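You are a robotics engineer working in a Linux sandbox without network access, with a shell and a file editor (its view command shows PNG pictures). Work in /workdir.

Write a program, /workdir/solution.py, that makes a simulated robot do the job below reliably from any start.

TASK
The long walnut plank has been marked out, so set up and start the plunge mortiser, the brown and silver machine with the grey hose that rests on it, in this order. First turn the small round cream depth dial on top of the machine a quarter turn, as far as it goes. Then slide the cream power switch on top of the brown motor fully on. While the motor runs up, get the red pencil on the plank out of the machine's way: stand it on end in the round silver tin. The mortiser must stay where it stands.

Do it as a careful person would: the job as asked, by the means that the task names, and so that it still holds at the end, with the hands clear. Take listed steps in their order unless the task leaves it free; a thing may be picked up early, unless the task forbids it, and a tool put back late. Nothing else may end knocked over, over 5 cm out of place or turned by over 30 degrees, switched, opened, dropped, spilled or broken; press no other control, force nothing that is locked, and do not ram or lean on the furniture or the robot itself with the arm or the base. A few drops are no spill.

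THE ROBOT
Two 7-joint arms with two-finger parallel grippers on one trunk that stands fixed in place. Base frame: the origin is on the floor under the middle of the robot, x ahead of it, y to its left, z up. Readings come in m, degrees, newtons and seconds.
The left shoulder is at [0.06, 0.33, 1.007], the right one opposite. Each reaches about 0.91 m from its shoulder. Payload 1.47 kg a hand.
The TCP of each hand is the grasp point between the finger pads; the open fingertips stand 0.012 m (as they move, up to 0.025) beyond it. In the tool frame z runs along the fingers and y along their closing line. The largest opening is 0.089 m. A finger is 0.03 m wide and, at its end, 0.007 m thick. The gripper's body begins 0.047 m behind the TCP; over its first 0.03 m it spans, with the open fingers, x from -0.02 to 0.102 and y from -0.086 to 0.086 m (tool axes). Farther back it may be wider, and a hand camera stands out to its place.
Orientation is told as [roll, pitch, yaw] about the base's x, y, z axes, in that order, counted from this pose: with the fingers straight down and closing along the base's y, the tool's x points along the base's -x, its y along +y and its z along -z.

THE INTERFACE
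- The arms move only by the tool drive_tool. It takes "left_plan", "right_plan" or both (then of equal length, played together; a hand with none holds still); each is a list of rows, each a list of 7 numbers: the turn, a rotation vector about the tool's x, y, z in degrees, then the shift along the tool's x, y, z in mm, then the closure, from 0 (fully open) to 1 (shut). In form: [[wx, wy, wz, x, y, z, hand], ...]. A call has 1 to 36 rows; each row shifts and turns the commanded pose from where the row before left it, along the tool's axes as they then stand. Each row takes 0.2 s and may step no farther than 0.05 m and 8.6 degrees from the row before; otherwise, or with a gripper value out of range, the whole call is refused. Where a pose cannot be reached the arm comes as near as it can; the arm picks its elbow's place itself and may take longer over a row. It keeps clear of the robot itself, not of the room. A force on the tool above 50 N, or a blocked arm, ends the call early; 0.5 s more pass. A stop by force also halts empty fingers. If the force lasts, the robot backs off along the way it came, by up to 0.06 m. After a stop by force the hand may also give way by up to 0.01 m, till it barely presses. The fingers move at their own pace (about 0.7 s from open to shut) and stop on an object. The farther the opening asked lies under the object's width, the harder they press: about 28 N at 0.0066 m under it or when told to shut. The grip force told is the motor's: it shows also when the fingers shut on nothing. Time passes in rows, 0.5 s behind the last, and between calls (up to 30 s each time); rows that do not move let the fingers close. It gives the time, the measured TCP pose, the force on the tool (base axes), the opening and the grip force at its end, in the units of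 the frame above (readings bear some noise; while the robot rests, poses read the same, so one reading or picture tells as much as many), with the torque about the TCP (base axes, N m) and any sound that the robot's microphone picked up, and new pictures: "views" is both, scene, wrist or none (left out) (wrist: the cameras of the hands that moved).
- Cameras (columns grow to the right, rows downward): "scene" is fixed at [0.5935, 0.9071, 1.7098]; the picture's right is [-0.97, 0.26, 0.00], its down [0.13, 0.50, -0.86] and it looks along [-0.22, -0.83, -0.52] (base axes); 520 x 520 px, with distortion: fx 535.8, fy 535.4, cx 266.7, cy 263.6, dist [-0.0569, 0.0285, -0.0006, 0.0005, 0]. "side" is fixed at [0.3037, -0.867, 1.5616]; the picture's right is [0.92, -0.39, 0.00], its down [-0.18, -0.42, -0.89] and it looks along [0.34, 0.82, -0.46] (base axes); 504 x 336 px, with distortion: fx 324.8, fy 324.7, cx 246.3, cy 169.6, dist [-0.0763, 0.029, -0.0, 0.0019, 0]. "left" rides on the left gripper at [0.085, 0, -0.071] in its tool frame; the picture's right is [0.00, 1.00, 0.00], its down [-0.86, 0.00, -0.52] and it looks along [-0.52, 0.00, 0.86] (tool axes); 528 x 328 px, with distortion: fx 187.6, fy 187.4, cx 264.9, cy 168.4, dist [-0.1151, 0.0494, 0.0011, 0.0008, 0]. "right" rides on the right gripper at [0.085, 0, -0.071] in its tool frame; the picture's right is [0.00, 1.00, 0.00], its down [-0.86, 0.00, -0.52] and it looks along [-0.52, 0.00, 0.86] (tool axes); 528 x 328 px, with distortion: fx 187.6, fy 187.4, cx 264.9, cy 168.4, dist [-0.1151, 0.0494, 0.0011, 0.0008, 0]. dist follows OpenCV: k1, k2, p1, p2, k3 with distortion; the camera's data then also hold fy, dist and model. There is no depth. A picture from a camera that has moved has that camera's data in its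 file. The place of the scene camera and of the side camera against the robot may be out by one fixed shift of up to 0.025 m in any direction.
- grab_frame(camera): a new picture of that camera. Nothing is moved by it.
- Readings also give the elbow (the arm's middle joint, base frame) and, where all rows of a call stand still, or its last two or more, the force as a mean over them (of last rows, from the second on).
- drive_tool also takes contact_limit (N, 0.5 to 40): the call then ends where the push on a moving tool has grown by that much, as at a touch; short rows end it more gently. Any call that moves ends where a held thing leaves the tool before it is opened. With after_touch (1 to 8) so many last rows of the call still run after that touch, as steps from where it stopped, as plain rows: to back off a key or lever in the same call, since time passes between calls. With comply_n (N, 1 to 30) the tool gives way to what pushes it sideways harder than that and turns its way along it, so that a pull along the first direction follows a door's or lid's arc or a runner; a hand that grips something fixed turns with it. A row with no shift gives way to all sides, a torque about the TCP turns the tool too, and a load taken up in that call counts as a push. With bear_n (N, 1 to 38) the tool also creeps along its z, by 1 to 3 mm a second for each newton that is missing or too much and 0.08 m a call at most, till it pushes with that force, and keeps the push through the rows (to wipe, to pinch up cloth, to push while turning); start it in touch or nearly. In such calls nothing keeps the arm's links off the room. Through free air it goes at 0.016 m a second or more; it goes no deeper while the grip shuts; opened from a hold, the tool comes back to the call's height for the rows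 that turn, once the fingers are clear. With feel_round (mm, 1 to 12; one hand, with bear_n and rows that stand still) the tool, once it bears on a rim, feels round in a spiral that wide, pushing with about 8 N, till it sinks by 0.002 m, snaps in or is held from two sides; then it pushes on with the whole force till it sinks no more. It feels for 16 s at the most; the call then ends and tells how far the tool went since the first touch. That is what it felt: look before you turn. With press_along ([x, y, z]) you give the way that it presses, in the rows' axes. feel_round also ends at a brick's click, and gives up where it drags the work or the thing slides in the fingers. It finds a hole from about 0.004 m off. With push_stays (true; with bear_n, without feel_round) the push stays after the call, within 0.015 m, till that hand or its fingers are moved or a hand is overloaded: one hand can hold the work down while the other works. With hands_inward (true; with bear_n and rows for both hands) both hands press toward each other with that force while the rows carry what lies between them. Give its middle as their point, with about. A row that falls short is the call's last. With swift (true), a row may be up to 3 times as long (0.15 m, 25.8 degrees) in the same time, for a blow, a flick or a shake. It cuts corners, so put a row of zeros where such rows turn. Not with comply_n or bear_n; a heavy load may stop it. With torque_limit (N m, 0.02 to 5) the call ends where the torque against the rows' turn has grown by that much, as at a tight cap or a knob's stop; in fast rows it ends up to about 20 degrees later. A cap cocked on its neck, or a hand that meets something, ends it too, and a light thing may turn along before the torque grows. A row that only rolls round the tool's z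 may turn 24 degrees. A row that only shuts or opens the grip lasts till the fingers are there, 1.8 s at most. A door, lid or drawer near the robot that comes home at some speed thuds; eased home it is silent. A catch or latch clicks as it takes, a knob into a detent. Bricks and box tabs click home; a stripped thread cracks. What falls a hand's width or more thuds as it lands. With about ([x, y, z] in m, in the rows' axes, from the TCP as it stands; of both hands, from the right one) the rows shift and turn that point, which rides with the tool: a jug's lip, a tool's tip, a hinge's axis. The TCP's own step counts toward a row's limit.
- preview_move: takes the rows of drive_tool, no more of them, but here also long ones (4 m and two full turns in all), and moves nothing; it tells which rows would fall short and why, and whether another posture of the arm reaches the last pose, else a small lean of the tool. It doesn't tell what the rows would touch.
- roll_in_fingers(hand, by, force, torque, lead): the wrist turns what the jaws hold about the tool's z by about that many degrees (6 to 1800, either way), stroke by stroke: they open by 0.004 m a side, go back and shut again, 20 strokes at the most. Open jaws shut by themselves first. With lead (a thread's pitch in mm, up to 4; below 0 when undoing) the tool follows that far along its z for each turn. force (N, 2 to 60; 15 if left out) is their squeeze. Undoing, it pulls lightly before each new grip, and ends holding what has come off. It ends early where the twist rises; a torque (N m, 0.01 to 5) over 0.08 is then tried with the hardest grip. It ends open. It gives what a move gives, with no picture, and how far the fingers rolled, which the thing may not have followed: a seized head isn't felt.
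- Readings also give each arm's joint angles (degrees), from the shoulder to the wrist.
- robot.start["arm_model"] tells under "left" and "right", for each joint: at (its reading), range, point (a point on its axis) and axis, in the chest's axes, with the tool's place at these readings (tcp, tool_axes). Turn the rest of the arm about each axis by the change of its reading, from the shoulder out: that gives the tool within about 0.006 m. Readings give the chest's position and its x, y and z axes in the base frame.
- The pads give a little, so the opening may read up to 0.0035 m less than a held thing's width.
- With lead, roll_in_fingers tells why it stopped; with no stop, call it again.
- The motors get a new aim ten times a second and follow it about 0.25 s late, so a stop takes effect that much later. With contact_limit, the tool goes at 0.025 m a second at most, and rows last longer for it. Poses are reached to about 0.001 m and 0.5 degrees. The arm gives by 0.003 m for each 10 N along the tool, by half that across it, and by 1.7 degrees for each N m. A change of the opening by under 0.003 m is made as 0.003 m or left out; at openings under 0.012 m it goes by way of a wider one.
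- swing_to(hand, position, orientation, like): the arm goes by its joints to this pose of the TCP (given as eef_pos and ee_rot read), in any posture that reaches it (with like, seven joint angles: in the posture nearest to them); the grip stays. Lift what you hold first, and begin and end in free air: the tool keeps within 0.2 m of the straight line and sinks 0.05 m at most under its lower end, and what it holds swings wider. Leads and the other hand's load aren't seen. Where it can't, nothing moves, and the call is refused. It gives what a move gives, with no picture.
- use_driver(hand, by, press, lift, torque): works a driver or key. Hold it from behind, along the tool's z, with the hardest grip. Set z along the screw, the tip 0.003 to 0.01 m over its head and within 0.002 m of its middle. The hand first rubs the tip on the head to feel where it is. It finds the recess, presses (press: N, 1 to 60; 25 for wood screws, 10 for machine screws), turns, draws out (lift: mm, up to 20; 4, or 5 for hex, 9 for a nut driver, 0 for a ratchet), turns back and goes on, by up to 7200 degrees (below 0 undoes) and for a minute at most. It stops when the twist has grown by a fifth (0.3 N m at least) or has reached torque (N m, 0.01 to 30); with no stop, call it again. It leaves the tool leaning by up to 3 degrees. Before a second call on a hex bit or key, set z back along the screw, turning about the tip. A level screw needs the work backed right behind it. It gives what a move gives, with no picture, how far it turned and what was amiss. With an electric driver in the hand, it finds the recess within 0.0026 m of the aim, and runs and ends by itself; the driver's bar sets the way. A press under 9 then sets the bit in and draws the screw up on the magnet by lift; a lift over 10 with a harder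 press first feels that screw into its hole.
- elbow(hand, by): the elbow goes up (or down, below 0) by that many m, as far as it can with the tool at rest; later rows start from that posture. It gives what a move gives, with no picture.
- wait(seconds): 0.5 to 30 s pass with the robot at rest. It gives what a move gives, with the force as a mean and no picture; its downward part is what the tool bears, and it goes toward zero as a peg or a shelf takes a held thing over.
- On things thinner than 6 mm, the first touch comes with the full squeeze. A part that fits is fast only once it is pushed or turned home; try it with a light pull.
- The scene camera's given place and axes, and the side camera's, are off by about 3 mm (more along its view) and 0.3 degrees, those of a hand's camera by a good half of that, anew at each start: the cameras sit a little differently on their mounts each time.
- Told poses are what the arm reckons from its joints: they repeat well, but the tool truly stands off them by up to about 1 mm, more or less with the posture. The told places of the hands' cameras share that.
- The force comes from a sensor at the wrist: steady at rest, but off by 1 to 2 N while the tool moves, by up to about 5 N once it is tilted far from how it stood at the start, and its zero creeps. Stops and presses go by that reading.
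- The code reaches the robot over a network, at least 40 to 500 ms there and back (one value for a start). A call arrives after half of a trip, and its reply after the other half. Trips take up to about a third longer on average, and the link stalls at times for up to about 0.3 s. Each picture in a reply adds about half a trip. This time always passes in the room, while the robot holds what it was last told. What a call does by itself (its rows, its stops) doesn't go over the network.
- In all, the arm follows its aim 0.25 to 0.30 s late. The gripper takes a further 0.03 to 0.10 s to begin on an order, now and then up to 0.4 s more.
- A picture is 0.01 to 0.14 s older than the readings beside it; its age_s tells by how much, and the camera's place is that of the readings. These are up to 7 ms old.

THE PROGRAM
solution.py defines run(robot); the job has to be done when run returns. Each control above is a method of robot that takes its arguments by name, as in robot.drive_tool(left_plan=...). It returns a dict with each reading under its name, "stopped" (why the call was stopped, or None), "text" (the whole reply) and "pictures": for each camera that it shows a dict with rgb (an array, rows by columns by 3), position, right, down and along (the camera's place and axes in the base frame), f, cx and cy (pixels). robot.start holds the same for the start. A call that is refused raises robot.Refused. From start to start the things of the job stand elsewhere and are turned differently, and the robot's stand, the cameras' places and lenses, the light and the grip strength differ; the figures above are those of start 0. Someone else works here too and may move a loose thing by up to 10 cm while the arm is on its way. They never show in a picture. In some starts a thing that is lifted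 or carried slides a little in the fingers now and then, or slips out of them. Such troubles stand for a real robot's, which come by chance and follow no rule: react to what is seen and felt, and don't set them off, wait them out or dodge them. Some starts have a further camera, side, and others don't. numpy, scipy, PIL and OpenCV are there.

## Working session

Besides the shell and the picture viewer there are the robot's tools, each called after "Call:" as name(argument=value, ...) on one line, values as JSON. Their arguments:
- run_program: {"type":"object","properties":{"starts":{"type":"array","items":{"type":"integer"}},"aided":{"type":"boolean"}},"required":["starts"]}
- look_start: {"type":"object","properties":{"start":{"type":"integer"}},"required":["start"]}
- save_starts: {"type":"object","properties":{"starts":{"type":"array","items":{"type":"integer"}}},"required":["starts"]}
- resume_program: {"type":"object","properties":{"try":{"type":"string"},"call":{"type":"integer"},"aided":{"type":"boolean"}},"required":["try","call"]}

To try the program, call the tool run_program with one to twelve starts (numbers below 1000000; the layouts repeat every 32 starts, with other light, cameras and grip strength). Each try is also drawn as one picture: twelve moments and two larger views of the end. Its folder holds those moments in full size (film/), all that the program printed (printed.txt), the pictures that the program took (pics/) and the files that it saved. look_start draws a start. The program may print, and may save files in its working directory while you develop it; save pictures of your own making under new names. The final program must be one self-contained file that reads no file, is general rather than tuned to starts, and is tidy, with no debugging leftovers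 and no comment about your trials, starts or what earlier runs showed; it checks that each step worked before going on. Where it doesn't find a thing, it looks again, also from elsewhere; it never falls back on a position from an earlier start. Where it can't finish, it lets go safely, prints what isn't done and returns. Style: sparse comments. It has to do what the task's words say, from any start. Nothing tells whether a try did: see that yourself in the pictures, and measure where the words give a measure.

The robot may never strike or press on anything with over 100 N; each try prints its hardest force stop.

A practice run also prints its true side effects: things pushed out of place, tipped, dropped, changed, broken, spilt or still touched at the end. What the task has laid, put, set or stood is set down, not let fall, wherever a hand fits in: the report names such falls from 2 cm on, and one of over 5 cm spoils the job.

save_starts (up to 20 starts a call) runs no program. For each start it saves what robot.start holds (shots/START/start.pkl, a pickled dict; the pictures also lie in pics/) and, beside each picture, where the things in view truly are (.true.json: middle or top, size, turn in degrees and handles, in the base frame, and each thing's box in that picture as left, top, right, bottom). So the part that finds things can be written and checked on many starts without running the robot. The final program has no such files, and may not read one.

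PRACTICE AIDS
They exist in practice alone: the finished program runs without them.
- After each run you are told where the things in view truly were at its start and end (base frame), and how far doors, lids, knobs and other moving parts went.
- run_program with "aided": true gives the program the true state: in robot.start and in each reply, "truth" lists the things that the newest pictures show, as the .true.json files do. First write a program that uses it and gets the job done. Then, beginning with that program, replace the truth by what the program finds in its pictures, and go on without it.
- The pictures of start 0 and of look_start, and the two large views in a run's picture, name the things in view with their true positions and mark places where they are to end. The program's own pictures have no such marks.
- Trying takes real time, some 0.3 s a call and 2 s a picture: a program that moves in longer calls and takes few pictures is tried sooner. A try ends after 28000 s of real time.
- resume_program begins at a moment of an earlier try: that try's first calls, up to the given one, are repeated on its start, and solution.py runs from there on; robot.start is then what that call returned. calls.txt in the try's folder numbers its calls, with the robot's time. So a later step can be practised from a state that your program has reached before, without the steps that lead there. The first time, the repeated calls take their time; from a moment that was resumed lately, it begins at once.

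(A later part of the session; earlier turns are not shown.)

```bash
cd /workdir && cat src/e_job.py hooks.py cam.py data.py mont.py
```

```text
# ---------------------------------------------------------------- the job

class Job:
    def __init__(self, robot):
        self.robot = robot
        self.arms = [Arm(robot, "left"), Arm(robot, "right")]
        self.arm = None
        self.bench = Bench(Frame(np.array([0.7, 0.0, SEARCH_HEIGHT]), 0.0))
        self.hold = None
        self.bar_at_start = self.slider_off = None

    def use(self, arm):
        """Make this the working arm, with the other one out of its way."""
        if self.arm not in (None, arm):
            self.arm.travel(self.bench, *self.arm.rest_pose())
        for each in self.arms:
            each.unfold()
        self.arm = arm
        return arm

    def nearest(self, point):
        return min(self.arms, key=lambda arm: np.linalg.norm(point - arm.shoulder))

    # The mortiser

    def mortiser_guesses(self):
        for camera in ("scene", "side"):
            if camera in self.robot.start["pictures"]:
                yield from find_mortiser(View(self.robot.start["pictures"][camera]))
        for spot in ((0.62, 0.2), (0.62, -0.15), (0.5, -0.5), (0.5, 0.55)):
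            point = np.array([*spot, SEARCH_HEIGHT])
            arm = self.use(self.nearest(point))
            yield from find_mortiser(arm.look_down(self.bench, point, 0.32, bearing(point - arm.shoulder)))

    def locate_mortiser(self):
        for guess in self.mortiser_guesses():
            # The dial is turned best by an arm that reaches along the machine.
            arm = self.use(min(self.arms, key=lambda a: np.linalg.norm(guess.origin - a.shoulder)
                               + 0.0005 * abs(wrap(bearing(guess.origin - a.shoulder) - guess.yaw))))
            self.bench = Bench(guess)
            closer = find_mortiser(arm.look_down(self.bench, guess.origin, 0.25, guess.yaw))
            if closer and self.measure_mortiser(closer[0]):
                return
        raise Failed("the mortiser was not found")

    def measure_mortiser(self, machine):
        """Pictures with the hand rolled three ways give the controls' place and the camera's own offset."""
        arm, sightings = self.arm, []
        self.bench = Bench(machine)
        middle = machine.to_base([-0.015, 0, 0])
        for roll in (-45, 45, 0):
            view = arm.look_down(self.bench, middle, 0.17, bearing(middle - arm.shoulder) + roll)
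            controls = find_controls(view, machine)
            if controls:
                sightings.append((arm.measured[1], controls))
        if len(sightings) < 2:
            return False
        self.bench.machine = fit_mortiser(sightings, machine.origin[2])[0]
        self.bench.machine, offset, self.slider_off = fit_mortiser(sightings, self.feel_height())
        arm.camera_offset = arm.camera_offset + offset
        self.bar_at_start = self.bench.machine.yaw + wrap(sightings[-1][1].bar_yaw - self.bench.machine.yaw, 180)
        return True

    def feel_height(self):
        """The height of the dial's bar, by a touch with shut fingers."""
        arm, machine = self.arm, self.bench.machine
        axes = self.fork_axes(machine.origin, machine.yaw)
        self.come_down(machine.origin, axes, 0.0, 0.018)
        if not arm.touch(-0.045 * UP):
            raise Failed("the dial was not felt")
        height = arm.tip[2] - 0.014 * abs(axes[2, 0]) - 0.004 * abs(axes[2, 1])
        self.lift_fork()
        return height

    def read_controls(self):
        """How far the dial is turned (degrees) and the switch is slid (m)."""
        machine = self.bench.machine
        for height, roll in ((0.17, 0), (0.2, 30), (0.2, -30)):
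            view = self.arm.look_down(self.bench, machine.to_base([-0.015, 0, 0]), height, machine.yaw + roll)
            controls = find_controls(view, machine)
            if controls:
                switch = view.on_level(controls.switch, machine.origin[2] - SWITCH_BELOW_BAR)
                return (45 + wrap(controls.bar_yaw - machine.yaw - 45, 180),
                        self.slider_off - (controls.dial - switch) @ heading(machine.yaw))
        raise Failed("the mortiser's controls are not in sight")

    def fork_axes(self, point, yaw):
        return within_reach(self.arm.shoulder, point + 0.008 * UP, tool_axes(yaw))

    def come_down(self, point, axes, opening, above):
        arm = self.arm
        arm.travel(self.bench, point + 0.03 * UP, axes)
        arm.grip(opening)
        arm.follow([(point + above * UP, within_reach(arm.shoulder, point + above * UP, axes))], step=0.008)

    def lower_fork(self, point, axes, opening, floor):
        """Bring the fingers down astride a bar until they feel what it stands on; tells whether they did."""
        arm = self.arm
        self.come_down(point, axes, opening, 0.003 + finger_drop(axes, opening))
        felt = arm.touch((floor - 0.008 - arm.tip[2]) * UP)
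        depth = arm.tip[2]
        arm.follow([(np.array([*point[:2], depth + 0.0012]), axes)])
        return felt and depth < floor + 0.006

    def lift_fork(self):
        arm = self.arm
        tip = arm.tip + 0.02 * UP
        arm.follow([(tip, within_reach(arm.shoulder, tip, arm.axes))], step=0.005, rest=0)

    def turn_dial(self):
        arm, machine = self.arm, self.bench.machine
        turned = self.bar_at_start - machine.yaw
        for opening in (0.014, 0.015, 0.013):
            axes = self.fork_axes(machine.origin, machine.yaw + turned)
            floor = machine.origin[2] - BAR_HEIGHT + 0.015 * np.linalg.norm(axes[:2, 2])
            at_stop = self.lower_fork(machine.origin, axes, opening, floor) and self.twist_to_stop(turned)
            self.lift_fork()
            turned, _ = self.read_controls()
            if turned > (86 if at_stop else 88.5):
                return
        raise Failed(f"the dial stands at {turned:.0f} degrees")

    def twist_to_stop(self, turned):
        """Roll the fingers on until the dial clicks home or resists; tells whether it did."""
        arm, tip, axes = self.arm, self.arm.tip, self.arm.axes
        force, torque, arm.clicked = arm.force, arm.torque, False

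        def roll_to(angle):
            pose = tip, axes @ turn(UP, turned - angle)
            return arm.follow([pose], angle=4.0, contact_limit=7.0, torque_limit=0.3)

        for angle in [a for a in (45, 80, 85, *np.arange(88, 121, 2)) if a > turned]:
            home = arm.clicked
            stopped = roll_to(angle)
            resists = np.linalg.norm((arm.force - force)[:2]) > 3.2 or torque[2] - arm.torque[2] > 0.045
            if angle > 85 and (home or resists) or stopped:
                break
        roll_to(angle - 8)
        return angle > 85 and (arm.clicked or resists)

    def slide_switch(self):
        arm, machine, slid = self.arm, self.bench.machine, 0.0
        forward = heading(machine.yaw)
        for opening in (0.016, 0.018, 0.016):
            ridge = machine.to_base([slid + RIDGE_AHEAD - SWITCH_BEHIND_DIAL, 0, -0.003])
            yaw = machine.yaw + 90 * np.sign(wrap(bearing(ridge - arm.shoulder) - machine.yaw))
            axes = self.fork_axes(ridge + (SWITCH_TRAVEL - slid) * forward, yaw)
            floor = machine.origin[2] - PLATE_BELOW_BAR + finger_drop(axes, opening)
            at_stop = self.lower_fork(ridge, axes, opening, floor) and self.push_to_stop(forward, SWITCH_TRAVEL - slid)
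            self.lift_fork()
            turned, slid = self.read_controls()
            if turned < 86:
                raise Failed("the dial has turned back")
            if slid > SWITCH_TRAVEL - (0.002 if at_stop else 0.0007):
                return
        raise Failed(f"the switch is slid by {1000 * slid:.0f} mm only")

    def push_to_stop(self, forward, distance):
        """Push on until the switch clicks home or resists; tells whether it did."""
        arm, tip, force, arm.clicked = self.arm, self.arm.tip, self.arm.force, False
        for reach in np.arange(distance, distance + 0.0105, 0.001):
            home = arm.clicked
            stopped = arm.follow([(tip + reach * forward, arm.axes)], step=0.001, contact_limit=7.0)
            resists = (force - arm.force) @ forward > 4.0
            if home or resists or stopped:
                break
        arm.shift(-0.004 * forward, step=0.001, rest=0)
        return arm.clicked or resists

    # The pencil

    def look_at_plank(self, point, height):
        machine = self.bench.machine
        spot = point - 0.035 * heading(machine.yaw)
        spot[2] = self.bench.plank
        return self.arm.look_down(self.bench, spot, height, machine.yaw)

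    def search(self, find, near=None):
        """Look along the plank from one place after another; each find is confirmed from straight above."""
        machine = self.bench.machine
        spots = [machine.to_base([PLANK_MIDDLE, y, 0]) for y in (-0.40, -0.22, -0.62, 0.2)]
        for spot in spots:
            self.use(self.nearest(spot))
            found = find(self.look_at_plank(spot, 0.40), machine)
            if found is not None:
                point = getattr(found, "middle", found)
                found = find(self.look_at_plank(point, 0.31), machine, point)
            if found is not None and getattr(found, "whole", True):
                return found
        return None

    def stow_pencil(self):
        self.bench.tin = self.search(find_tin)
        if self.bench.tin is None:
            raise Failed("the tin was not found")
        for _ in range(6):
            pencil = self.search(find_pencil)
            if pencil is None:
                raise Failed("the pencil was not found")
            plan = plan_transfer(self.bench, self.arms, pencil)
            if plan is None:
                raise Failed("no arm can take the pencil to the tin")
            arm, grasp = plan
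            self.use(arm)
            if self.pick(pencil, grasp) and self.insert() and self.stands():
                return
        raise Failed("the pencil did not stay in the hand or the tin")

    def pick(self, pencil, grasp):
        arm = self.arm
        arm.grip(0.028)
        arm.travel(self.bench, grasp.tip + 0.04 * UP, grasp.axes)
        score, seen = fit_pencil(arm.picture(), pencil.middle, bearing(pencil.along))
        print('   hover',round(score,2),(1000*(seen.middle-pencil.middle)).round(1),wrap(bearing(seen.along)-bearing(pencil.along),180).round(1),seen.whole)
        if score<.1 or np.linalg.norm(seen.middle-pencil.middle)>.012: return False
        arm.follow([(grasp.tip + 0.02 * UP, grasp.axes), (grasp.tip + 0.01 * UP, grasp.axes)], step=0.012)
        felt = arm.touch(-0.02 * UP, 2.5)
        sink = finger_drop(grasp.axes, arm.opening) - finger_drop(grasp.axes, 2 * PENCIL_RADIUS)
        arm.opening = 0.0
        arm.shift(-sink * UP, step=0.0005)
        arm.follow([], rest=2)
        if not arm.holds_pencil():
            arm.grip(0.02)
            return False
        self.hold = grasp.hold
        arm.shift(0.015 * UP, step=0.005)
        return arm.holds_pencil()

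    def insert(self):
        arm = self.arm
        way_in = insertions(self.bench, arm.shoulder, self.hold)[0]
        arm.travel(self.bench, way_in.tip - 0.11 * way_in.down, way_in.axes, self.hold, land=True)
        if not arm.holds_pencil():
            return False
        arm.picture()
        arm.touch(0.09 * way_in.down, 3.0, 0.005)
        arm.touch(0.04 * way_in.down, 2.5)
        arm.grip(0.024)
        self.hold = None
        arm.shift(-0.07 * arm.axes[:, 2], step=0.01)
        return True

    def stands(self):
        tin, along = self.bench.tin, heading(self.bench.machine.yaw + 90)
        views = [self.look_at_plank(tin + side * along, 0.40) for side in (-0.08, 0.08)]
        return standing_score(views, tin) > 0.1

    def finish(self):
        if self.arm:
            self.arm.travel(self.bench, *self.arm.rest_pose())


def run(robot):
    job = Job(robot)
    steps = [("turning the depth dial", job.turn_dial),
             ("sliding the power switch on", job.slide_switch),
             ("standing the pencil in the tin", job.stow_pencil)]
    try:
        job.locate_mortiser()
        while steps:
            steps[0][1]()
            steps.pop(0)
    except (Failed, robot.Refused) as error:
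        print(f"Not done: {', '.join(name for name, _ in steps)} ({error}).")
    job.finish()


# ---- dev hooks
import time as _time, os as _os
_T={'t':0,'truth':{},'n':0}
def _fmt(x):
    if isinstance(x,View): return 'View'
    if isinstance(x,np.ndarray): return 'R' if x.shape==(3,3) else str(x.round(4).tolist())
    if isinstance(x,(float,np.floating)): return f'{x:.4g}'
    if isinstance(x,(list,tuple)): return '('+','.join(map(_fmt,x[:4]))+')'
    if isinstance(x,Arm): return x.side
    if hasattr(x,'__dataclass_fields__'): return type(x).__name__[0]+'<'+' '.join(_fmt(getattr(x,k)) for k in x.__dataclass_fields__)+'>'
    return str(x)
def _wrap(f,name):
    def g(*a,**k):
        r=f(*a,**k);print(f"{_T['t']:.0f} {name} -> {_fmt(r)}");return r
    return g
for _n in 'find_mortiser find_controls fit_mortiser find_pencil find_tin standing_score plan_transfer find_hold plan_shift'.split():
    if _n in globals(): globals()[_n]=_wrap(globals()[_n],_n)
for _n in 'feel_height read_controls lower_fork twist_to_stop push_to_stop pick insert stands still_there'.split():
    if hasattr(Job,_n): setattr(Job,_n,_wrap(getattr(Job,_n),_n))
_ranked=ranked
def ranked(fits):
    r=_ranked(fits)
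    if len(r)<10: print('   scores',[round(float(f[0]),2) for f in r[:3]])
    return r
class _Robot:
    def __init__(s,r): s.r=r;s.start=r.start;s.Refused=r.Refused;s.note(r.start)
    def note(s,r):
        _T['t']=r.get('time_s',_T['t'])
        for t in r.get('truth') or []:
            old=_T['truth'].get(t['name']);_T['truth'][t['name']]=t
            key=lambda t:[t.get(k) for k in ('centre','top','yaw','tilt','now') if k in t]
            if t['name'] in ('pencil','brush pot','depth stop dial','mortiser power switch') and (old is None or key(old)!=key(t)): print('   TRUTH',t['name'],key(t))
        j=_T.get('job');p=[t for t in r.get('truth') or [] if t['name']=='pencil']
        if j and j.hold and p:
            tip,ax=j.arm.measured;p=p[0]
            print('   INHAND centre',(1000*ax.T@(np.array(p['centre'])-tip)).round(0),'model',(1000*(j.hold.end-.086*j.hold.along)).round(0))
    def __getattr__(s,n):
        def f(**k):
            j=_T.get('job')
            if n=='drive_tool' and j and j.hold and 'truth' in s.start and WATCH: k['views']='scene'
            r=getattr(s.r,n)(**k);_T['n']+=1
            if n!='grab_frame' and n!='preview_move':
                h=k.get('hand') or ('left' if 'left_plan' in k else 'right')
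                extra=[l for l in r['text'].split('\n') if 'heard' in l or 'short' in l or 'reach' in l or 'slid' in l or 'slip' in l]
                print(f"  #{_T['n']} {r['time_s']:.0f} {n[:5]} {h[0]} {len(k.get(h+'_plan',[]))} p{np.round(r[h+'_eef_pos'],4).tolist()} q{np.round(r[h+'_joint angles']).astype(int).tolist()} F{r.get(h+'_mean force',r[h+'_wrist_force'])} Tz{r[h+'_ft_torque'][2]} w{r[h+'_width']} {(r['stopped'] or '')[:70]} {extra or ''}")
                if j:
                    a=[a for a in j.arms if a.side==h][0];a.read(r)
            s.note(r);return r
        return f
_init=Job.__init__
def _i(s,robot): _init(s,robot);_T['job']=s
Job.__init__=_i
_run=run
def run(robot):
    _run(_Robot(robot));print('END t',_T['t'],'calls',_T['n'])
WATCH=True
import numpy as np,cv2,json
def load(path):
    c=json.load(open(path[:-4]+'.json'));c={k:(np.array(v) if isinstance(v,list) else v) for k,v in c.items()}
    c['rgb']=cv2.imread(path)[:,:,::-1].copy();return c
def project(c,P):
    d=np.asarray(P,float)-c['position'];z=d@c['along'];x=d@c['right']/z;y=d@c['down']/z
    k1,k2,p1,p2,k3=c['dist'];r=x*x+y*y;g=1+r*(k1+r*(k2+r*k3))
    return np.stack([c['f']*(x*g+2*p1*x*y+p2*(r+2*x*x))+c['cx'],c['fy']*(y*g+p1*(r+2*y*y)+2*p2*x*y)+c['cy']],-1)
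def ray(c,uv):
    K=np.array([[c['f'],0,c['cx']],[0,c['fy'],c['cy']],[0,0,1]])
    n=cv2.undistortPointsIter(np.array(uv,float).reshape(-1,1,2),K,c['dist'],None,None,(3,50,1e-9)).reshape(-1,2)
    d=n[:,:1]*c['right']+n[:,1:]*c['down']+c['along'];return (d/np.linalg.norm(d,axis=1,keepdims=True)).squeeze()
def tri(obs):
    A=np.zeros((3,3));b=np.zeros(3)
    for c,uv in obs:
        d=ray(c,uv);M=np.eye(3)-np.outer(d,d);A+=M;b+=M@c['position']
    return np.linalg.solve(A,b)
def ortho(c,cen,half,res,z,yaw=0):
    n=np.arange(-half[0],half[0]+1e-9,res);m=np.arange(-half[1],half[1]+1e-9,res)
    U,V=np.meshgrid(n,-m);a=np.radians(yaw)
    P=np.stack([cen[0]+U*np.cos(a)-V*np.sin(a),cen[1]+U*np.sin(a)+V*np.cos(a),0*U+z],-1)
    uv=project(c,P).astype(np.float32);return cv2.remap(c['rgb'],uv[...,0],uv[...,1],cv2.INTER_CUBIC)
import glob,json,pickle,numpy as np
def starts():
    for s in sorted(int(d.split('/')[1]) for d in glob.glob('shots/*')):
        st=pickle.load(open(f'shots/{s}/start.pkl','rb'));T={}
        for f in glob.glob(f'shots/{s}/pics/*.true.json'):
            for t in json.load(open(f))['things']: T[t['name']]=t
        yield s,st,T
import sys,cv2,numpy as np
def mont(ims,n):
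    h=max(i.shape[0] for i in ims);w=max(i.shape[1] for i in ims)
    rows=(len(ims)+n-1)//n
    M=np.zeros((rows*h,n*w,3),np.uint8)
    for k,i in enumerate(ims): M[k//n*h:k//n*h+i.shape[0],k%n*w:k%n*w+i.shape[1]]=i
    return M
if __name__=='__main__':
    cv2.imwrite(sys.argv[1],mont([cv2.imread(f) for f in sys.argv[3:]],int(sys.argv[2])))
```

```bash
cd /workdir && ls runs runs/013* runs/013*/pics; cat t8.py; echo ------; cat t9.py; echo -----; cat tp.py; ls shots | tr '\n' ' '; ls shots/0 shots/0/pics
```

```text
runs:
003_start0
004_start0
005_start12
006_start0
008_start0
009_start0
010_start0
011_start0
012_start0
013_start10
013_start12
013_start17
013_start22
013_start23
013_start4

runs/013_start10:
calls.txt
film
film.png
pics
printed.txt
solution.py

runs/013_start10/pics:
000_left.json
000_left.png
000_right.json
000_right.png
000_scene.json
000_scene.png
000_side.json
000_side.png
006_right.json
006_right.png
008_right.json
008_right.png
011_right.json
011_right.png
013_right.json
013_right.png
044_right.json
044_right.png
064_right.json
064_right.png
067_right.json
067_right.png
069_right.json
069_right.png
072_right.json
072_right.png
074_right.json
074_right.png
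077_right.json
077_right.png
079_right.json
079_right.png
082_right.json
082_right.png
084_right.json
084_right.png
087_right.json
087_right.png

runs/013_start12:
calls.txt
film
film.png
pics
printed.txt
solution.py

runs/013_start12/pics:
000_left.json
000_left.png
000_right.json
000_right.png
000_scene.json
000_scene.png
000_side.json
000_side.png
005_left.json
005_left.png
009_left.json
009_left.png
012_left.json
012_left.png
014_left.json
014_left.png
047_left.json
047_left.png
068_left.json
068_left.png
072_right.json
072_right.png
075_right.json
075_right.png
077_right.json
077_right.png
079_right.json
079_right.png
082_right.json
082_right.png
085_right.json
085_right.png
089_left.json
089_left.png

runs/013_start17:
calls.txt
film
film.png
pics
printed.txt
solution.py

runs/013_start17/pics:
000_left.json
000_left.png
000_right.json
000_right.png
000_scene.json
000_scene.png
000_side.json
000_side.png
006_left.json
006_left.png
008_left.json
008_left.png
011_left.json
011_left.png
013_left.json
013_left.png
042_left.json
042_left.png
062_left.json
062_left.png
066_right.json
066_right.png
069_right.json
069_right.png
071_right.json
071_right.png
074_right.json
074_right.png
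077_right.json
077_right.png
087_right.json
087_right.png
089_right.json
089_right.png
093_right.json
093_right.png
096_right.json
096_right.png
099_right.json
099_right.png
102_right.json
102_right.png
106_right.json
106_right.png
108_right.json
108_right.png
112_right.json
112_right.png
115_right.json
115_right.png
117_right.json
117_right.png
121_right.json
121_right.png
124_right.json
124_right.png
127_right.json
127_right.png
130_right.json
130_right.png
136_scene.json
136_scene.png
137_scene.json
137_scene.png
138_right.json
138_right.png
139_scene.json
139_scene.png
140_scene.json
140_scene.png
141_scene.json
141_scene.png
145_right.json
145_right.png
148_right.json
148_right.png

runs/013_start22:
calls.txt
film
film.png
pics
printed.txt
solution.py

runs/013_start22/pics:
000_left.json
000_left.png
000_right.json
000_right.png
000_scene.json
000_scene.png
000_side.json
000_side.png
005_right.json
005_right.png
008_right.json
008_right.png
011_right.json
011_right.png
013_right.json
013_right.png
042_right.json
042_right.png
063_right.json
063_right.png
066_right.json
066_right.png
068_right.json
068_right.png
071_right.json
071_right.png
073_right.json
073_right.png
077_right.json
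077_right.png
083_scene.json
083_scene.png
084_scene.json
084_scene.png
085_right.json
085_right.png
086_scene.json
086_scene.png
087_scene.json
087_scene.png
088_scene.json
088_scene.png
093_right.json
093_right.png
095_right.json
095_right.png

runs/013_start23:
calls.txt
film
film.png
pics
printed.txt
solution.py

runs/013_start23/pics:
000_left.json
000_left.png
000_right.json
000_right.png
000_scene.json
000_scene.png
000_side.json
000_side.png
006_left.json
006_left.png
008_left.json
008_left.png
011_left.json
011_left.png
013_left.json
013_left.png
042_left.json
042_left.png
063_left.json
063_left.png
067_right.json
067_right.png
070_right.json
070_right.png
072_right.json
072_right.png
075_right.json
075_right.png
077_right.json
077_right.png
079_right.json
079_right.png
082_right.json
082_right.png
084_right.json
084_right.png
088_left.json
088_left.png
091_left.json
091_left.png

runs/013_start4:
calls.txt
film
film.png
pics
printed.txt
solution.py

runs/013_start4/pics:
000_left.json
000_left.png
000_right.json
000_right.png
000_scene.json
000_scene.png
000_side.json
000_side.png
005_left.json
005_left.png
008_left.json
008_left.png
011_left.json
011_left.png
013_left.json
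013_left.png
044_left.json
044_left.png
063_left.json
063_left.png
067_right.json
067_right.png
070_right.json
070_right.png
072_right.json
072_right.png
075_right.json
075_right.png
079_right.json
079_right.png
089_right.json
089_right.png
091_right.json
091_right.png
095_right.json
095_right.png
100_scene.json
100_scene.png
101_scene.json
101_scene.png
102_right.json
102_right.png
103_scene.json
103_scene.png
104_scene.json
104_scene.png
105_scene.json
105_scene.png
109_right.json
109_right.png
112_right.json
112_right.png
exec(open('src/a_head.py').read()+open('src/b_vision.py').read()+open('src/c_plan.py').read())
from cam import load
import json,time
from mont import mont
ims=[]
for n,h,w in (('002','left',.0888),('003','left',.0888),('004','left',.0888),('005','left',.0178),('006','left',.0178),('008','left',0),('012','right',.0888),('013','right',.0888),('015','right',.0888)):
    c=load(f'runs/003_start0/pics/{n}_{h}.png');v=View(c)
    y=c['right'];z=-0.517*c['down']+.856*c['along'];x=np.cross(y,z);A=np.array([x,y,z]).T
    v.hide_hand(c['position']-A@CAMERA_AT,A,w)
    im=c['rgb'].copy();cs,_=cv2.findContours(v.hidden,cv2.RETR_EXTERNAL,cv2.CHAIN_APPROX_NONE);cv2.drawContours(im,cs,-1,(0,255,0),1);ims.append(im[:,:,::-1])
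    m=Frame(np.array([.68,.185,1.076]),0);t0=time.time()
    if h=='left': print(n,find_mortiser(v),find_controls(v,m),time.time()-t0)
    else: print(n,find_pencil(v,m),find_tin(v,m),time.time()-t0)
cv2.imwrite('v/m.png',mont(ims,3))
------
exec(open('src/a_head.py').read()+open('src/b_vision.py').read()+open('src/c_plan.py').read())
from cam import load
ims=[]
L=[('010_start0','085',(.718,-.169),-70),('010_start0','081',(.718,-.169),-70),('013_start10','074',(.407,-.512),140),('013_start10','072',(.407,-.512),140),('013_start23','075',(.7,-.012),170),('013_start12','075',(.652,-.245),7),('013_start17','077',(.649,-.219),177),('013_start17','093',(.558,-.254),178),('013_start17','089',(.558,-.254),178)]
for r,n,c,y in L:
    v=View(load(f'runs/{r}/pics/{n}_right.png'))
    P=Frame(np.r_[c,.953],y).to_base(grid(np.arange(-.12,.12,.0002),np.arange(-.012,.012,.0002)))
    im=v.sample(P)[0].astype(np.uint8)
    for x in (-.086,-.071,0,.071,.086): cv2.line(im,(int((x+.12)/.0002),0),(int((x+.12)/.0002),20),(0,255,0),1)
    ims.append(im[:,:,::-1])
cv2.imwrite('v/m.png',np.vstack(ims))
-----
import sys,time
exec(open('src/a_head.py').read()+open('src/b_vision.py').read()+open('src/c_plan.py').read())
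from data import starts
from types import SimpleNamespace as N
arms=[N(side='left',shoulder=np.array([.06,.33,1.007])),N(side='right',shoulder=np.array([.06,-.33,1.007]))]
def show(b,r):
    if r is None: return 'NONE'
    a,g=r;i=insertions(b,a.shoulder,g.hold)[0]
    w=[np.round(wrist_bend(wrist_point(a.shoulder,t,i.axes)-a.shoulder,i.axes)) for t in (i.tip,i.tip-.11*i.down)]
    return f'{g.cost:.1f} {a.side[0]} {np.array(g.kind).round(3).tolist()} side {np.degrees(np.arcsin(g.axes[2,1])):.0f} ins {i.cost:.1f} az {wrap(bearing(i.axes[:,2])-bearing(i.tip-a.shoulder)):.0f} tilt {np.degrees(np.arccos(-i.axes[2,2])):.0f} lean {np.degrees(np.arccos(-i.down[2])):.0f} bend {w}'
for s,st,T in starts():
    if s>31: break
    m=Frame(np.r_[T['depth stop dial']['centre'][:2],1.076],bearing(T['mortiser power switch']['axis']))
    b=Bench(m,np.r_[T['brush pot']['top'][:2],1.039]);p=Pencil(np.array(T['pencil']['centre']),heading(T['pencil']['yaw']))
    t0=time.time();print(s,m.to_local(p.middle)[:2].round(2),m.to_local(b.tin)[:2].round(2),show(b,plan_transfer(b,arms,p)),round(time.time()-t0,1))
0 1 10 11 12 13 14 15 16 17 18 19 2 20 21 22 23 24 26 27 28 29 3 30 31 32 33 34 35 36 37 38 39 4 40 41 42 43 44 45 46 47 48 49 5 50 51 52 53 54 55 56 58 59 6 7 8 9 shots/0:
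pics
start.pkl

shots/0/pics:
000_left.json
000_left.png
000_left.true.json
000_right.json
000_right.png
000_right.true.json
000_scene.json
000_scene.png
000_scene.true.json
000_side.json
000_side.png
000_side.true.json
```

```bash
cd /workdir && cat runs/008_start17/printed.txt 2>/dev/null | tail -70 | cut -c1-220; ls -d runs/*17*
```

```text
runs/013_start17
```

```bash
cd /workdir && sed -n '/push_to_stop/,$p' runs/013_start17/printed.txt | cut -c1-200; cat shots/0/pics/000_scene.true.json | head -c 3500
```

```text
101 push_to_stop -> True
  #44 103 drive l 4 p[0.7258, 0.0286, 1.1146] q[24, 41, 0, 42, 1, 73, 69] F[0.4, -0.5, 0.8] Tz0.02 w0.016  
  #45 108 drive l 23 p[0.7184, 0.0413, 1.1416] q[10, 32, 18, 58, 3, 63, -24] F[0.51, -0.31, 1.18] Tz0.01 w0.016  
  #46 110 drive l 2 p[0.7184, 0.0413, 1.1416] q[10, 32, 18, 58, 3, 63, -24] F[0.46, -0.28, 1.2] Tz-0.01 w0.0889  
110 find_controls -> C<[0.7413, 0.0145, 1.2457] [0.7537, 0.0046, 1.0769] -135.4 [0.7306, 0.0274, 1.0769]>
110 read_controls -> (89.83,0.01418)
  #48 118 drive l 31 p[0.4035, 0.4219, 1.3125] q[-12, -19, -2, 81, -1, 103, 1] F[0.13, -0.06, 0.89] Tz0.01 w0.0889  
  #49 121 drive r 12 p[0.4505, -0.2592, 1.2517] q[-16, -25, 30, 99, -14, 86, 57] F[0.87, 0.73, 0.29] Tz-0.08 w0.0889  
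   scores [0.97, 0.36, 0.35]
121 find_tin -> [0.3414, -0.4987, 1.0399]
  #51 126 drive r 17 p[0.2915, -0.4484, 1.1632] q[-12, -63, 0, 139, -17, 78, 33] F[0.53, 0.58, 0.26] Tz-0.08 w0.0889  
   scores [0.72, 0.36, 0.23]
126 find_tin -> [0.3406, -0.4983, 1.0399]
  #53 131 drive r 18 p[0.4505, -0.2587, 1.2455] q[-17, -26, 30, 100, -13, 86, 57] F[0.76, 0.68, 0.41] Tz-0.06 w0.0889  
   scores [0.29, 0.03, 0.03]
131 find_pencil -> P<[0.6466, -0.2178, 0.9539] [0.9987, -0.0511, 0.0] True>
  #55 136 drive r 13 p[0.5958, -0.1665, 1.1643] q[-11, 12, 48, 80, -40, 87, 81] F[0.62, 0.55, 0.39] Tz-0.06 w0.0889  
   scores [0.31]
136 find_pencil -> P<[0.6453, -0.2187, 0.9539] [0.9986, -0.0536, 0.0] True>
136 plan_transfer -> (right,G<0.5697 [0.6972, -0.2215, 0.9499] R H<[-0.138, 0.0, -0.004] [-1.0, 0.0, 0.0]> (0.052,0,180)>)
  #57 138 drive r 2 p[0.5957, -0.1665, 1.1644] q[-11, 12, 48, 80, -40, 87, 81] F[0.5, 0.47, 0.37] Tz-0.06 w0.0277  
  #58 142 drive r 14 p[0.6965, -0.2214, 1.0283] q[-11, 47, 47, 48, -32, 95, 25] F[0.03, -0.02, -0.12] Tz0.0 w0.0277  
   hover 0.24 [-3.6 -1.  -0. ] -0.6 True
  #60 144 drive r 6 p[0.6962, -0.2213, 0.9844] q[-16, 46, 50, 59, -33, 87, 28] F[0.05, 0.09, -0.05] Tz0.0 w0.0277  
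   TRUTH pencil [[0.558, -0.254, 0.953], 178.0, 0]
  #61 147 drive r 10 p[0.6963, -0.2211, 0.9743] q[-17, 46, 50, 61, -33, 86, 28] F[0.0, 0.0, 0.6] Tz0.0 w0.0277 stopped in row 8 (right hand): the force on the tool changed by as muc 
  #62 148 drive r 2 p[0.6963, -0.2211, 0.9742] q[-17, 46, 50, 61, -33, 86, 28] F[0.17, -0.13, 0.23] Tz0.0 w0.0  
  #63 150 drive r 2 p[0.6963, -0.2211, 0.9743] q[-17, 46, 50, 61, -33, 86, 28] F[0.21, -0.06, 0.11] Tz0.0 w0.0  
  #64 151 drive r 2 p[0.6963, -0.221, 0.9745] q[-17, 46, 50, 61, -33, 86, 28] F[0.26, 0.01, 0.3] Tz0.0 w0.0201  
151 pick -> False
  #65 156 drive r 23 p[0.4499, -0.2591, 1.2445] q[-36, -33, 40, 101, -2, 83, 48] F[0.77, 0.53, 0.36] Tz-0.08 w0.0201  
  #66 158 drive r 2 p[0.45, -0.2591, 1.2445] q[-36, -33, 40, 101, -2, 83, 48] F[0.89, 0.55, 0.44] Tz-0.1 w0.0889  
   scores [0.29, 0.03, 0.03]
158 find_pencil -> P<[0.5556, -0.2532, 0.9539] [0.9996, -0.029, 0.0] True>
  #68 162 drive r 9 p[0.5041, -0.2027, 1.1695] q[-43, -26, 56, 104, -5, 74, 60] F[0.9, 0.43, 0.29] Tz-0.06 w0.0889  
   scores [0.31]
162 find_pencil -> P<[0.5552, -0.2533, 0.9539] [0.9995, -0.0303, 0.0] True>
162 plan_transfer -> (right,G<0 [0.6072, -0.2548, 0.9538] R H<[-0.1333, -0.0, 0.0356] [-0.9659, -0.0, 0.2588]> (0.052,15,180)>)
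  #70 164 drive r 2 p[0.5041, -0.2027, 1.1695] q[-43, -26, 56, 104, -5, 74, 60] F[0.62, 0.35, 0.41] Tz-0.06 w0.0277  
  #71 168 drive r 16 p[0.6129, -0.255, 1.0292] q[-25, 45, 61, 59, -32, 108, 27] F[-0.31, -0.11, -0.52] Tz0.0 w0.0277  
   hover 0.22 [22.  -1.6 -0. ] -0.1 False
168 pick -> False
  #73 173 drive r 18 p[0.4497, -0.2597, 1.2446] q[-49, -40, 44, 101, 8, 84, 40] F[0.79, 0.61, 0.43] Tz-0.09 w0.0277  
  #74 175 drive r 2 p[0.4498, -0.2597, 1.2446] q[-49, -40, 44, 101, 8, 84, 40] F[0.79, 0.64, 0.54] Tz-0.08 w0.0885  
   scores [0.3, 0.03, 0.0]
175 find_pencil -> P<[0.5556, -0.2529, 0.9539] [0.9996, -0.0293, 0.0] True>
  #76 179 drive r 9 p[0.5039, -0.2029, 1.1693] q[-56, -37, 60, 104, 9, 74, 49] F[0.94, 0.73, 0.23] Tz-0.1 w0.0885  
   scores [0.31]
179 find_pencil -> P<[0.5542, -0.2531, 0.9539] [0.9995, -0.032, 0.0] True>
179 plan_transfer -> (right,G<0 [0.6062, -0.2548, 0.9538] R H<[-0.1333, 0.0, 0.0356] [-0.9659, 0.0, 0.2588]> (0.052,15,180)>)
  #78 181 drive r 2 p[0.5039, -0.2029, 1.1693] q[-56, -37, 60, 104, 9, 74, 49] F[0.86, 0.66, 0.32] Tz-0.1 w0.0285  
  #79 185 drive r 16 p[0.6115, -0.2548, 1.0293] q[-144, -41, 126, 60, 31, 107, -7] F[-0.04, 0.02, -0.22] Tz-0.01 w0.0285  
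   hover 0.22 [17.5 -1.2 -0. ] 0.0 True
185 pick -> False
  #81 190 drive r 18 p[0.4496, -0.259, 1.2445] q[-96, 28, 146, 97, -49, 105, 84] F[0.92, 0.42, 0.4] Tz-0.09 w0.0285  
  #82 192 drive r 2 p[0.4497, -0.2589, 1.2446] q[-96, 28, 146, 97, -49, 105, 84] F[0.92, 0.51, 0.39] Tz-0.11 w0.0889  
   scores [0.3, 0.04, 0.03]
192 find_pencil -> P<[0.5556, -0.2534, 0.9539] [0.9996, -0.0296, 0.0] True>
  #84 196 drive r 9 p[0.5037, -0.2027, 1.1699] q[-93, 17, 134, 101, -43, 89, 88] F[0.89, 0.8, 0.46] Tz-0.09 w0.0889  
   scores [0.31]
196 find_pencil -> P<[0.5542, -0.2534, 0.9539] [0.9995, -0.0302, 0.0] True>
196 plan_transfer -> (right,G<0 [0.6062, -0.255, 0.9538] R H<[-0.1333, 0.0, 0.0356] [-0.9659, 0.0, 0.2588]> (0.052,15,180)>)
  #86 198 drive r 2 p[0.5037, -0.2027, 1.17] q[-93, 17, 134, 101, -43, 89, 88] F[0.7, 0.55, 0.5] Tz-0.08 w0.0277  
  #87 202 drive r 16 p[0.612, -0.2555, 1.0291] q[-146, -40, 129, 59, 28, 107, -6] F[-0.22, 0.22, -0.16] Tz0.0 w0.0277  
   hover 0.22 [21.5 -1.4 -0. ] -0.2 False
202 pick -> False
  #89 207 drive r 18 p[0.4497, -0.2593, 1.2441] q[-101, 27, 148, 98, -47, 103, 83] F[0.83, 0.42, 0.54] Tz-0.1 w0.0277  
  #90 209 drive r 2 p[0.4497, -0.2593, 1.2441] q[-101, 27, 148, 98, -47, 103, 83] F[0.94, 0.49, 0.56] Tz-0.09 w0.0885  
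   scores [0.3, 0.03, 0.0]
209 find_pencil -> P<[0.5556, -0.2533, 0.9539] [0.9995, -0.0302, 0.0] True>
  #92 212 drive r 9 p[0.5035, -0.203, 1.1698] q[-98, 16, 138, 102, -42, 88, 86] F[0.88, 0.75, 0.53] Tz-0.09 w0.0885  
   scores [0.32]
212 find_pencil -> P<[0.5542, -0.2533, 0.9539] [0.9996, -0.0299, 0.0] True>
212 plan_transfer -> (right,G<0 [0.6062, -0.2548, 0.9538] R H<[-0.1333, -0.0, 0.0356] [-0.9659, -0.0, 0.2588]> (0.052,15,180)>)
  #94 215 drive r 2 p[0.5035, -0.203, 1.1699] q[-98, 16, 138, 102, -42, 88, 87] F[0.82, 0.59, 0.61] Tz-0.09 w0.0285  
  #95 219 drive r 16 p[0.6114, -0.2548, 1.0291] q[-146, -39, 132, 60, 27, 106, -5] F[-0.16, 0.13, -0.2] Tz-0.01 w0.0285  
   hover 0.22 [19.5 -1.2 -0. ] -0.2 True
219 pick -> False
  #97 224 drive r 18 p[0.45, -0.259, 1.245] q[-104, 26, 150, 98, -45, 102, 82] F[0.84, 0.37, 0.62] Tz-0.08 w0.0285  
  #98 226 drive r 2 p[0.4501, -0.259, 1.245] q[-104, 26, 150, 98, -45, 102, 82] F[0.95, 0.53, 0.72] Tz-0.1 w0.0889  
   scores [0.3, 0.04, 0.0]
226 find_pencil -> P<[0.5546, -0.2532, 0.9539] [0.9995, -0.0303, 0.0] True>
  #100 229 drive r 9 p[0.5028, -0.2029, 1.1697] q[-102, 15, 141, 102, -41, 87, 86] F[1.06, 0.78, 0.62] Tz-0.09 w0.0889  
   scores [0.32]
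229 find_pencil -> P<[0.5547, -0.2533, 0.9539] [0.9995, -0.0303, 0.0] True>
229 plan_transfer -> (right,G<0 [0.6067, -0.2549, 0.9538] R H<[-0.1333, 0.0, 0.0356] [-0.9659, 0.0, 0.2588]> (0.052,15,180)>)
  #102 232 drive r 2 p[0.5028, -0.2029, 1.1698] q[-102, 15, 141, 102, -41, 87, 86] F[0.76, 0.59, 0.71] Tz-0.08 w0.0277  
  #103 236 drive r 16 p[0.612, -0.254, 1.0293] q[-147, -39, 134, 60, 26, 106, -4] F[-0.18, 0.03, -0.18] Tz-0.01 w0.0277  
   hover 0.24 [-4.  -0.9 -0. ] 0.3 True
  #105 238 drive r 6 p[0.6124, -0.2544, 0.9873] q[-145, -38, 135, 69, 24, 98, -5] F[-0.05, -0.14, -0.13] Tz0.0 w0.0277  
  #106 241 drive r 10 p[0.6123, -0.2543, 0.9778] q[-144, -38, 135, 70, 25, 97, -5] F[-0.4, -0.2, 0.2] Tz-0.01 w0.0277 stopped in row 7 (right hand): the force on the tool changed by as muc 
  #107 242 drive r 2 p[0.6123, -0.2544, 0.9779] q[-144, -38, 135, 70, 25, 97, -5] F[-0.09, -0.09, 0.18] Tz-0.01 w0.0076  
   TRUTH pencil [[0.558, -0.253, 0.953], 178.0, 1]
  #108 244 drive r 2 p[0.6123, -0.2543, 0.9779] q[-144, -38, 135, 70, 25, 97, -5] F[-0.09, -0.24, 0.08] Tz0.0 w0.0076  
  #109 246 drive r 5 p[0.6118, -0.2542, 0.993] q[-145, -38, 134, 68, 25, 99, -5] F[-0.19, -0.13, -0.4] Tz-0.01 w0.0076  
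   TRUTH pencil [[0.558, -0.253, 0.968], 178.0, 1]
   INHAND centre [-46.   0.  13.] model [-50.   0.  13.]
246 pick -> True
  #110 252 drive r 26 p[0.3398, -0.5, 1.21] q[-151, 83, 130, 132, -5, 65, -50] F[0.99, -0.71, 1.41] Tz0.15 w0.0072  
   TRUTH pencil [[0.352, -0.487, 1.154], -154.0, 83]
   INHAND centre [-46.  -2.  12.] model [-50.   0.  13.]
   TRUTH pencil [[0.353, -0.487, 1.154], -154.0, 82]
   INHAND centre [-46.  -1.  13.] model [-50.   0.  13.]
  #112 257 drive r 18 p[0.3331, -0.5058, 1.1203] q[-158, 89, 120, 142, -10, 63, -57] F[0.8, -0.6, 1.6] Tz0.14 w0.0072  
   TRUTH pencil [[0.346, -0.493, 1.064], -153.0, 82]
   INHAND centre [-46.  -1.  12.] model [-50.   0.  13.]
  #113 261 drive r 20 p[0.3306, -0.5071, 1.095] q[-160, 91, 116, 144, -12, 63, -59] F[1.4, -0.9, 2.3] Tz0.19 w0.0072 stopped in row 16 (right hand): the force on the tool changed by as mu 
   TRUTH pencil [[0.343, -0.494, 1.039], -153.0, 83]
   INHAND centre [-46.  -2.  12.] model [-50.   0.  13.]
  #114 263 drive r 2 p[0.3306, -0.5072, 1.095] q[-160, 91, 116, 144, -12, 63, -59] F[1.13, -0.73, 1.73] Tz0.18 w0.0239  
   TRUTH pencil [[0.356, -0.492, 1.03], -154.0, 65]
   INHAND centre [-50.   5.  26.] model [-50.   0.  13.]
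  #115 266 drive r 9 p[0.2808, -0.5487, 1.1203] q[-161, 92, 119, 135, -10, 75, -59] F[0.84, -0.61, 1.45] Tz0.18 w0.0239  
266 insert -> True
  #116 272 drive r 27 p[0.2343, -0.5037, 1.2452] q[-153, 67, 167, 120, -42, 107, 46] F[0.72, 0.39, 0.52] Tz-0.07 w0.0239  
  #117 274 drive r 2 p[0.2343, -0.5037, 1.2451] q[-153, 67, 167, 120, -42, 107, 46] F[0.73, 0.39, 0.58] Tz-0.07 w0.0889  
  #119 277 drive r 11 p[0.3478, -0.3915, 1.2447] q[-140, 48, 168, 115, -40, 100, 65] F[0.92, 0.67, 0.67] Tz-0.06 w0.0889  
277 standing_score -> 0.3484
277 stands -> True
  #121 281 drive r 12 p[0.4023, -0.422, 1.3107] q[-124, 30, 144, 80, -28, 110, 24] F[0.41, 0.33, 0.61] Tz-0.02 w0.0889  
END t 281.1 calls 121
{"time_s": 0.0, "things": [{"name": "depth stop dial", "centre": [0.68, 0.185, 1.067], "handles": [[0.68, 0.185, 1.072]], "moves": "turns", "axis": [0.0, 0.0, 1.0], "pivot": [0.68, 0.185, 1.064], "now": 0.0, "shut_open": [0.0, 90.0], "box": [100, 363, 119, 379]}, {"name": "mortiser power switch", "centre": [0.634, 0.185, 1.065], "moves": "slides", "axis": [1.0, 0.0, 0.0], "now": 0.0, "shut_open": [0.0, 0.014], "box": [131, 360, 145, 373]}, {"name": "pencil", "centre": [0.718, -0.169, 0.953], "size": [0.172, 0.008, 0.008], "yaw": -70.0, "tilt": 0, "foot_top_z": [0.949, 0.957], "box": [86, 292, 114, 329]}, {"name": "brush pot", "top": [0.721, -0.418, 0.953], "size": [0.04, 0.04], "yaw": -67.0}, {"name": "steel machine stand", "centre": [-0.302, 1.579, 0.925], "size": [0.936, 0.494, 1.85], "yaw": 0.0, "tilt": 0, "foot_top_z": [0.0, 1.85]}]}
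```

```bash
cd /workdir && R=runs/013_start17/pics; python mont.py v/m.png 3 $R/066_right.png $R/069_right.png $R/074_right.png $R/077_right.png $R/087_right.png $R/130_right.png $R/138_right.png $R/145_right.png $R/148_right.png
```

```text
(no output)
```

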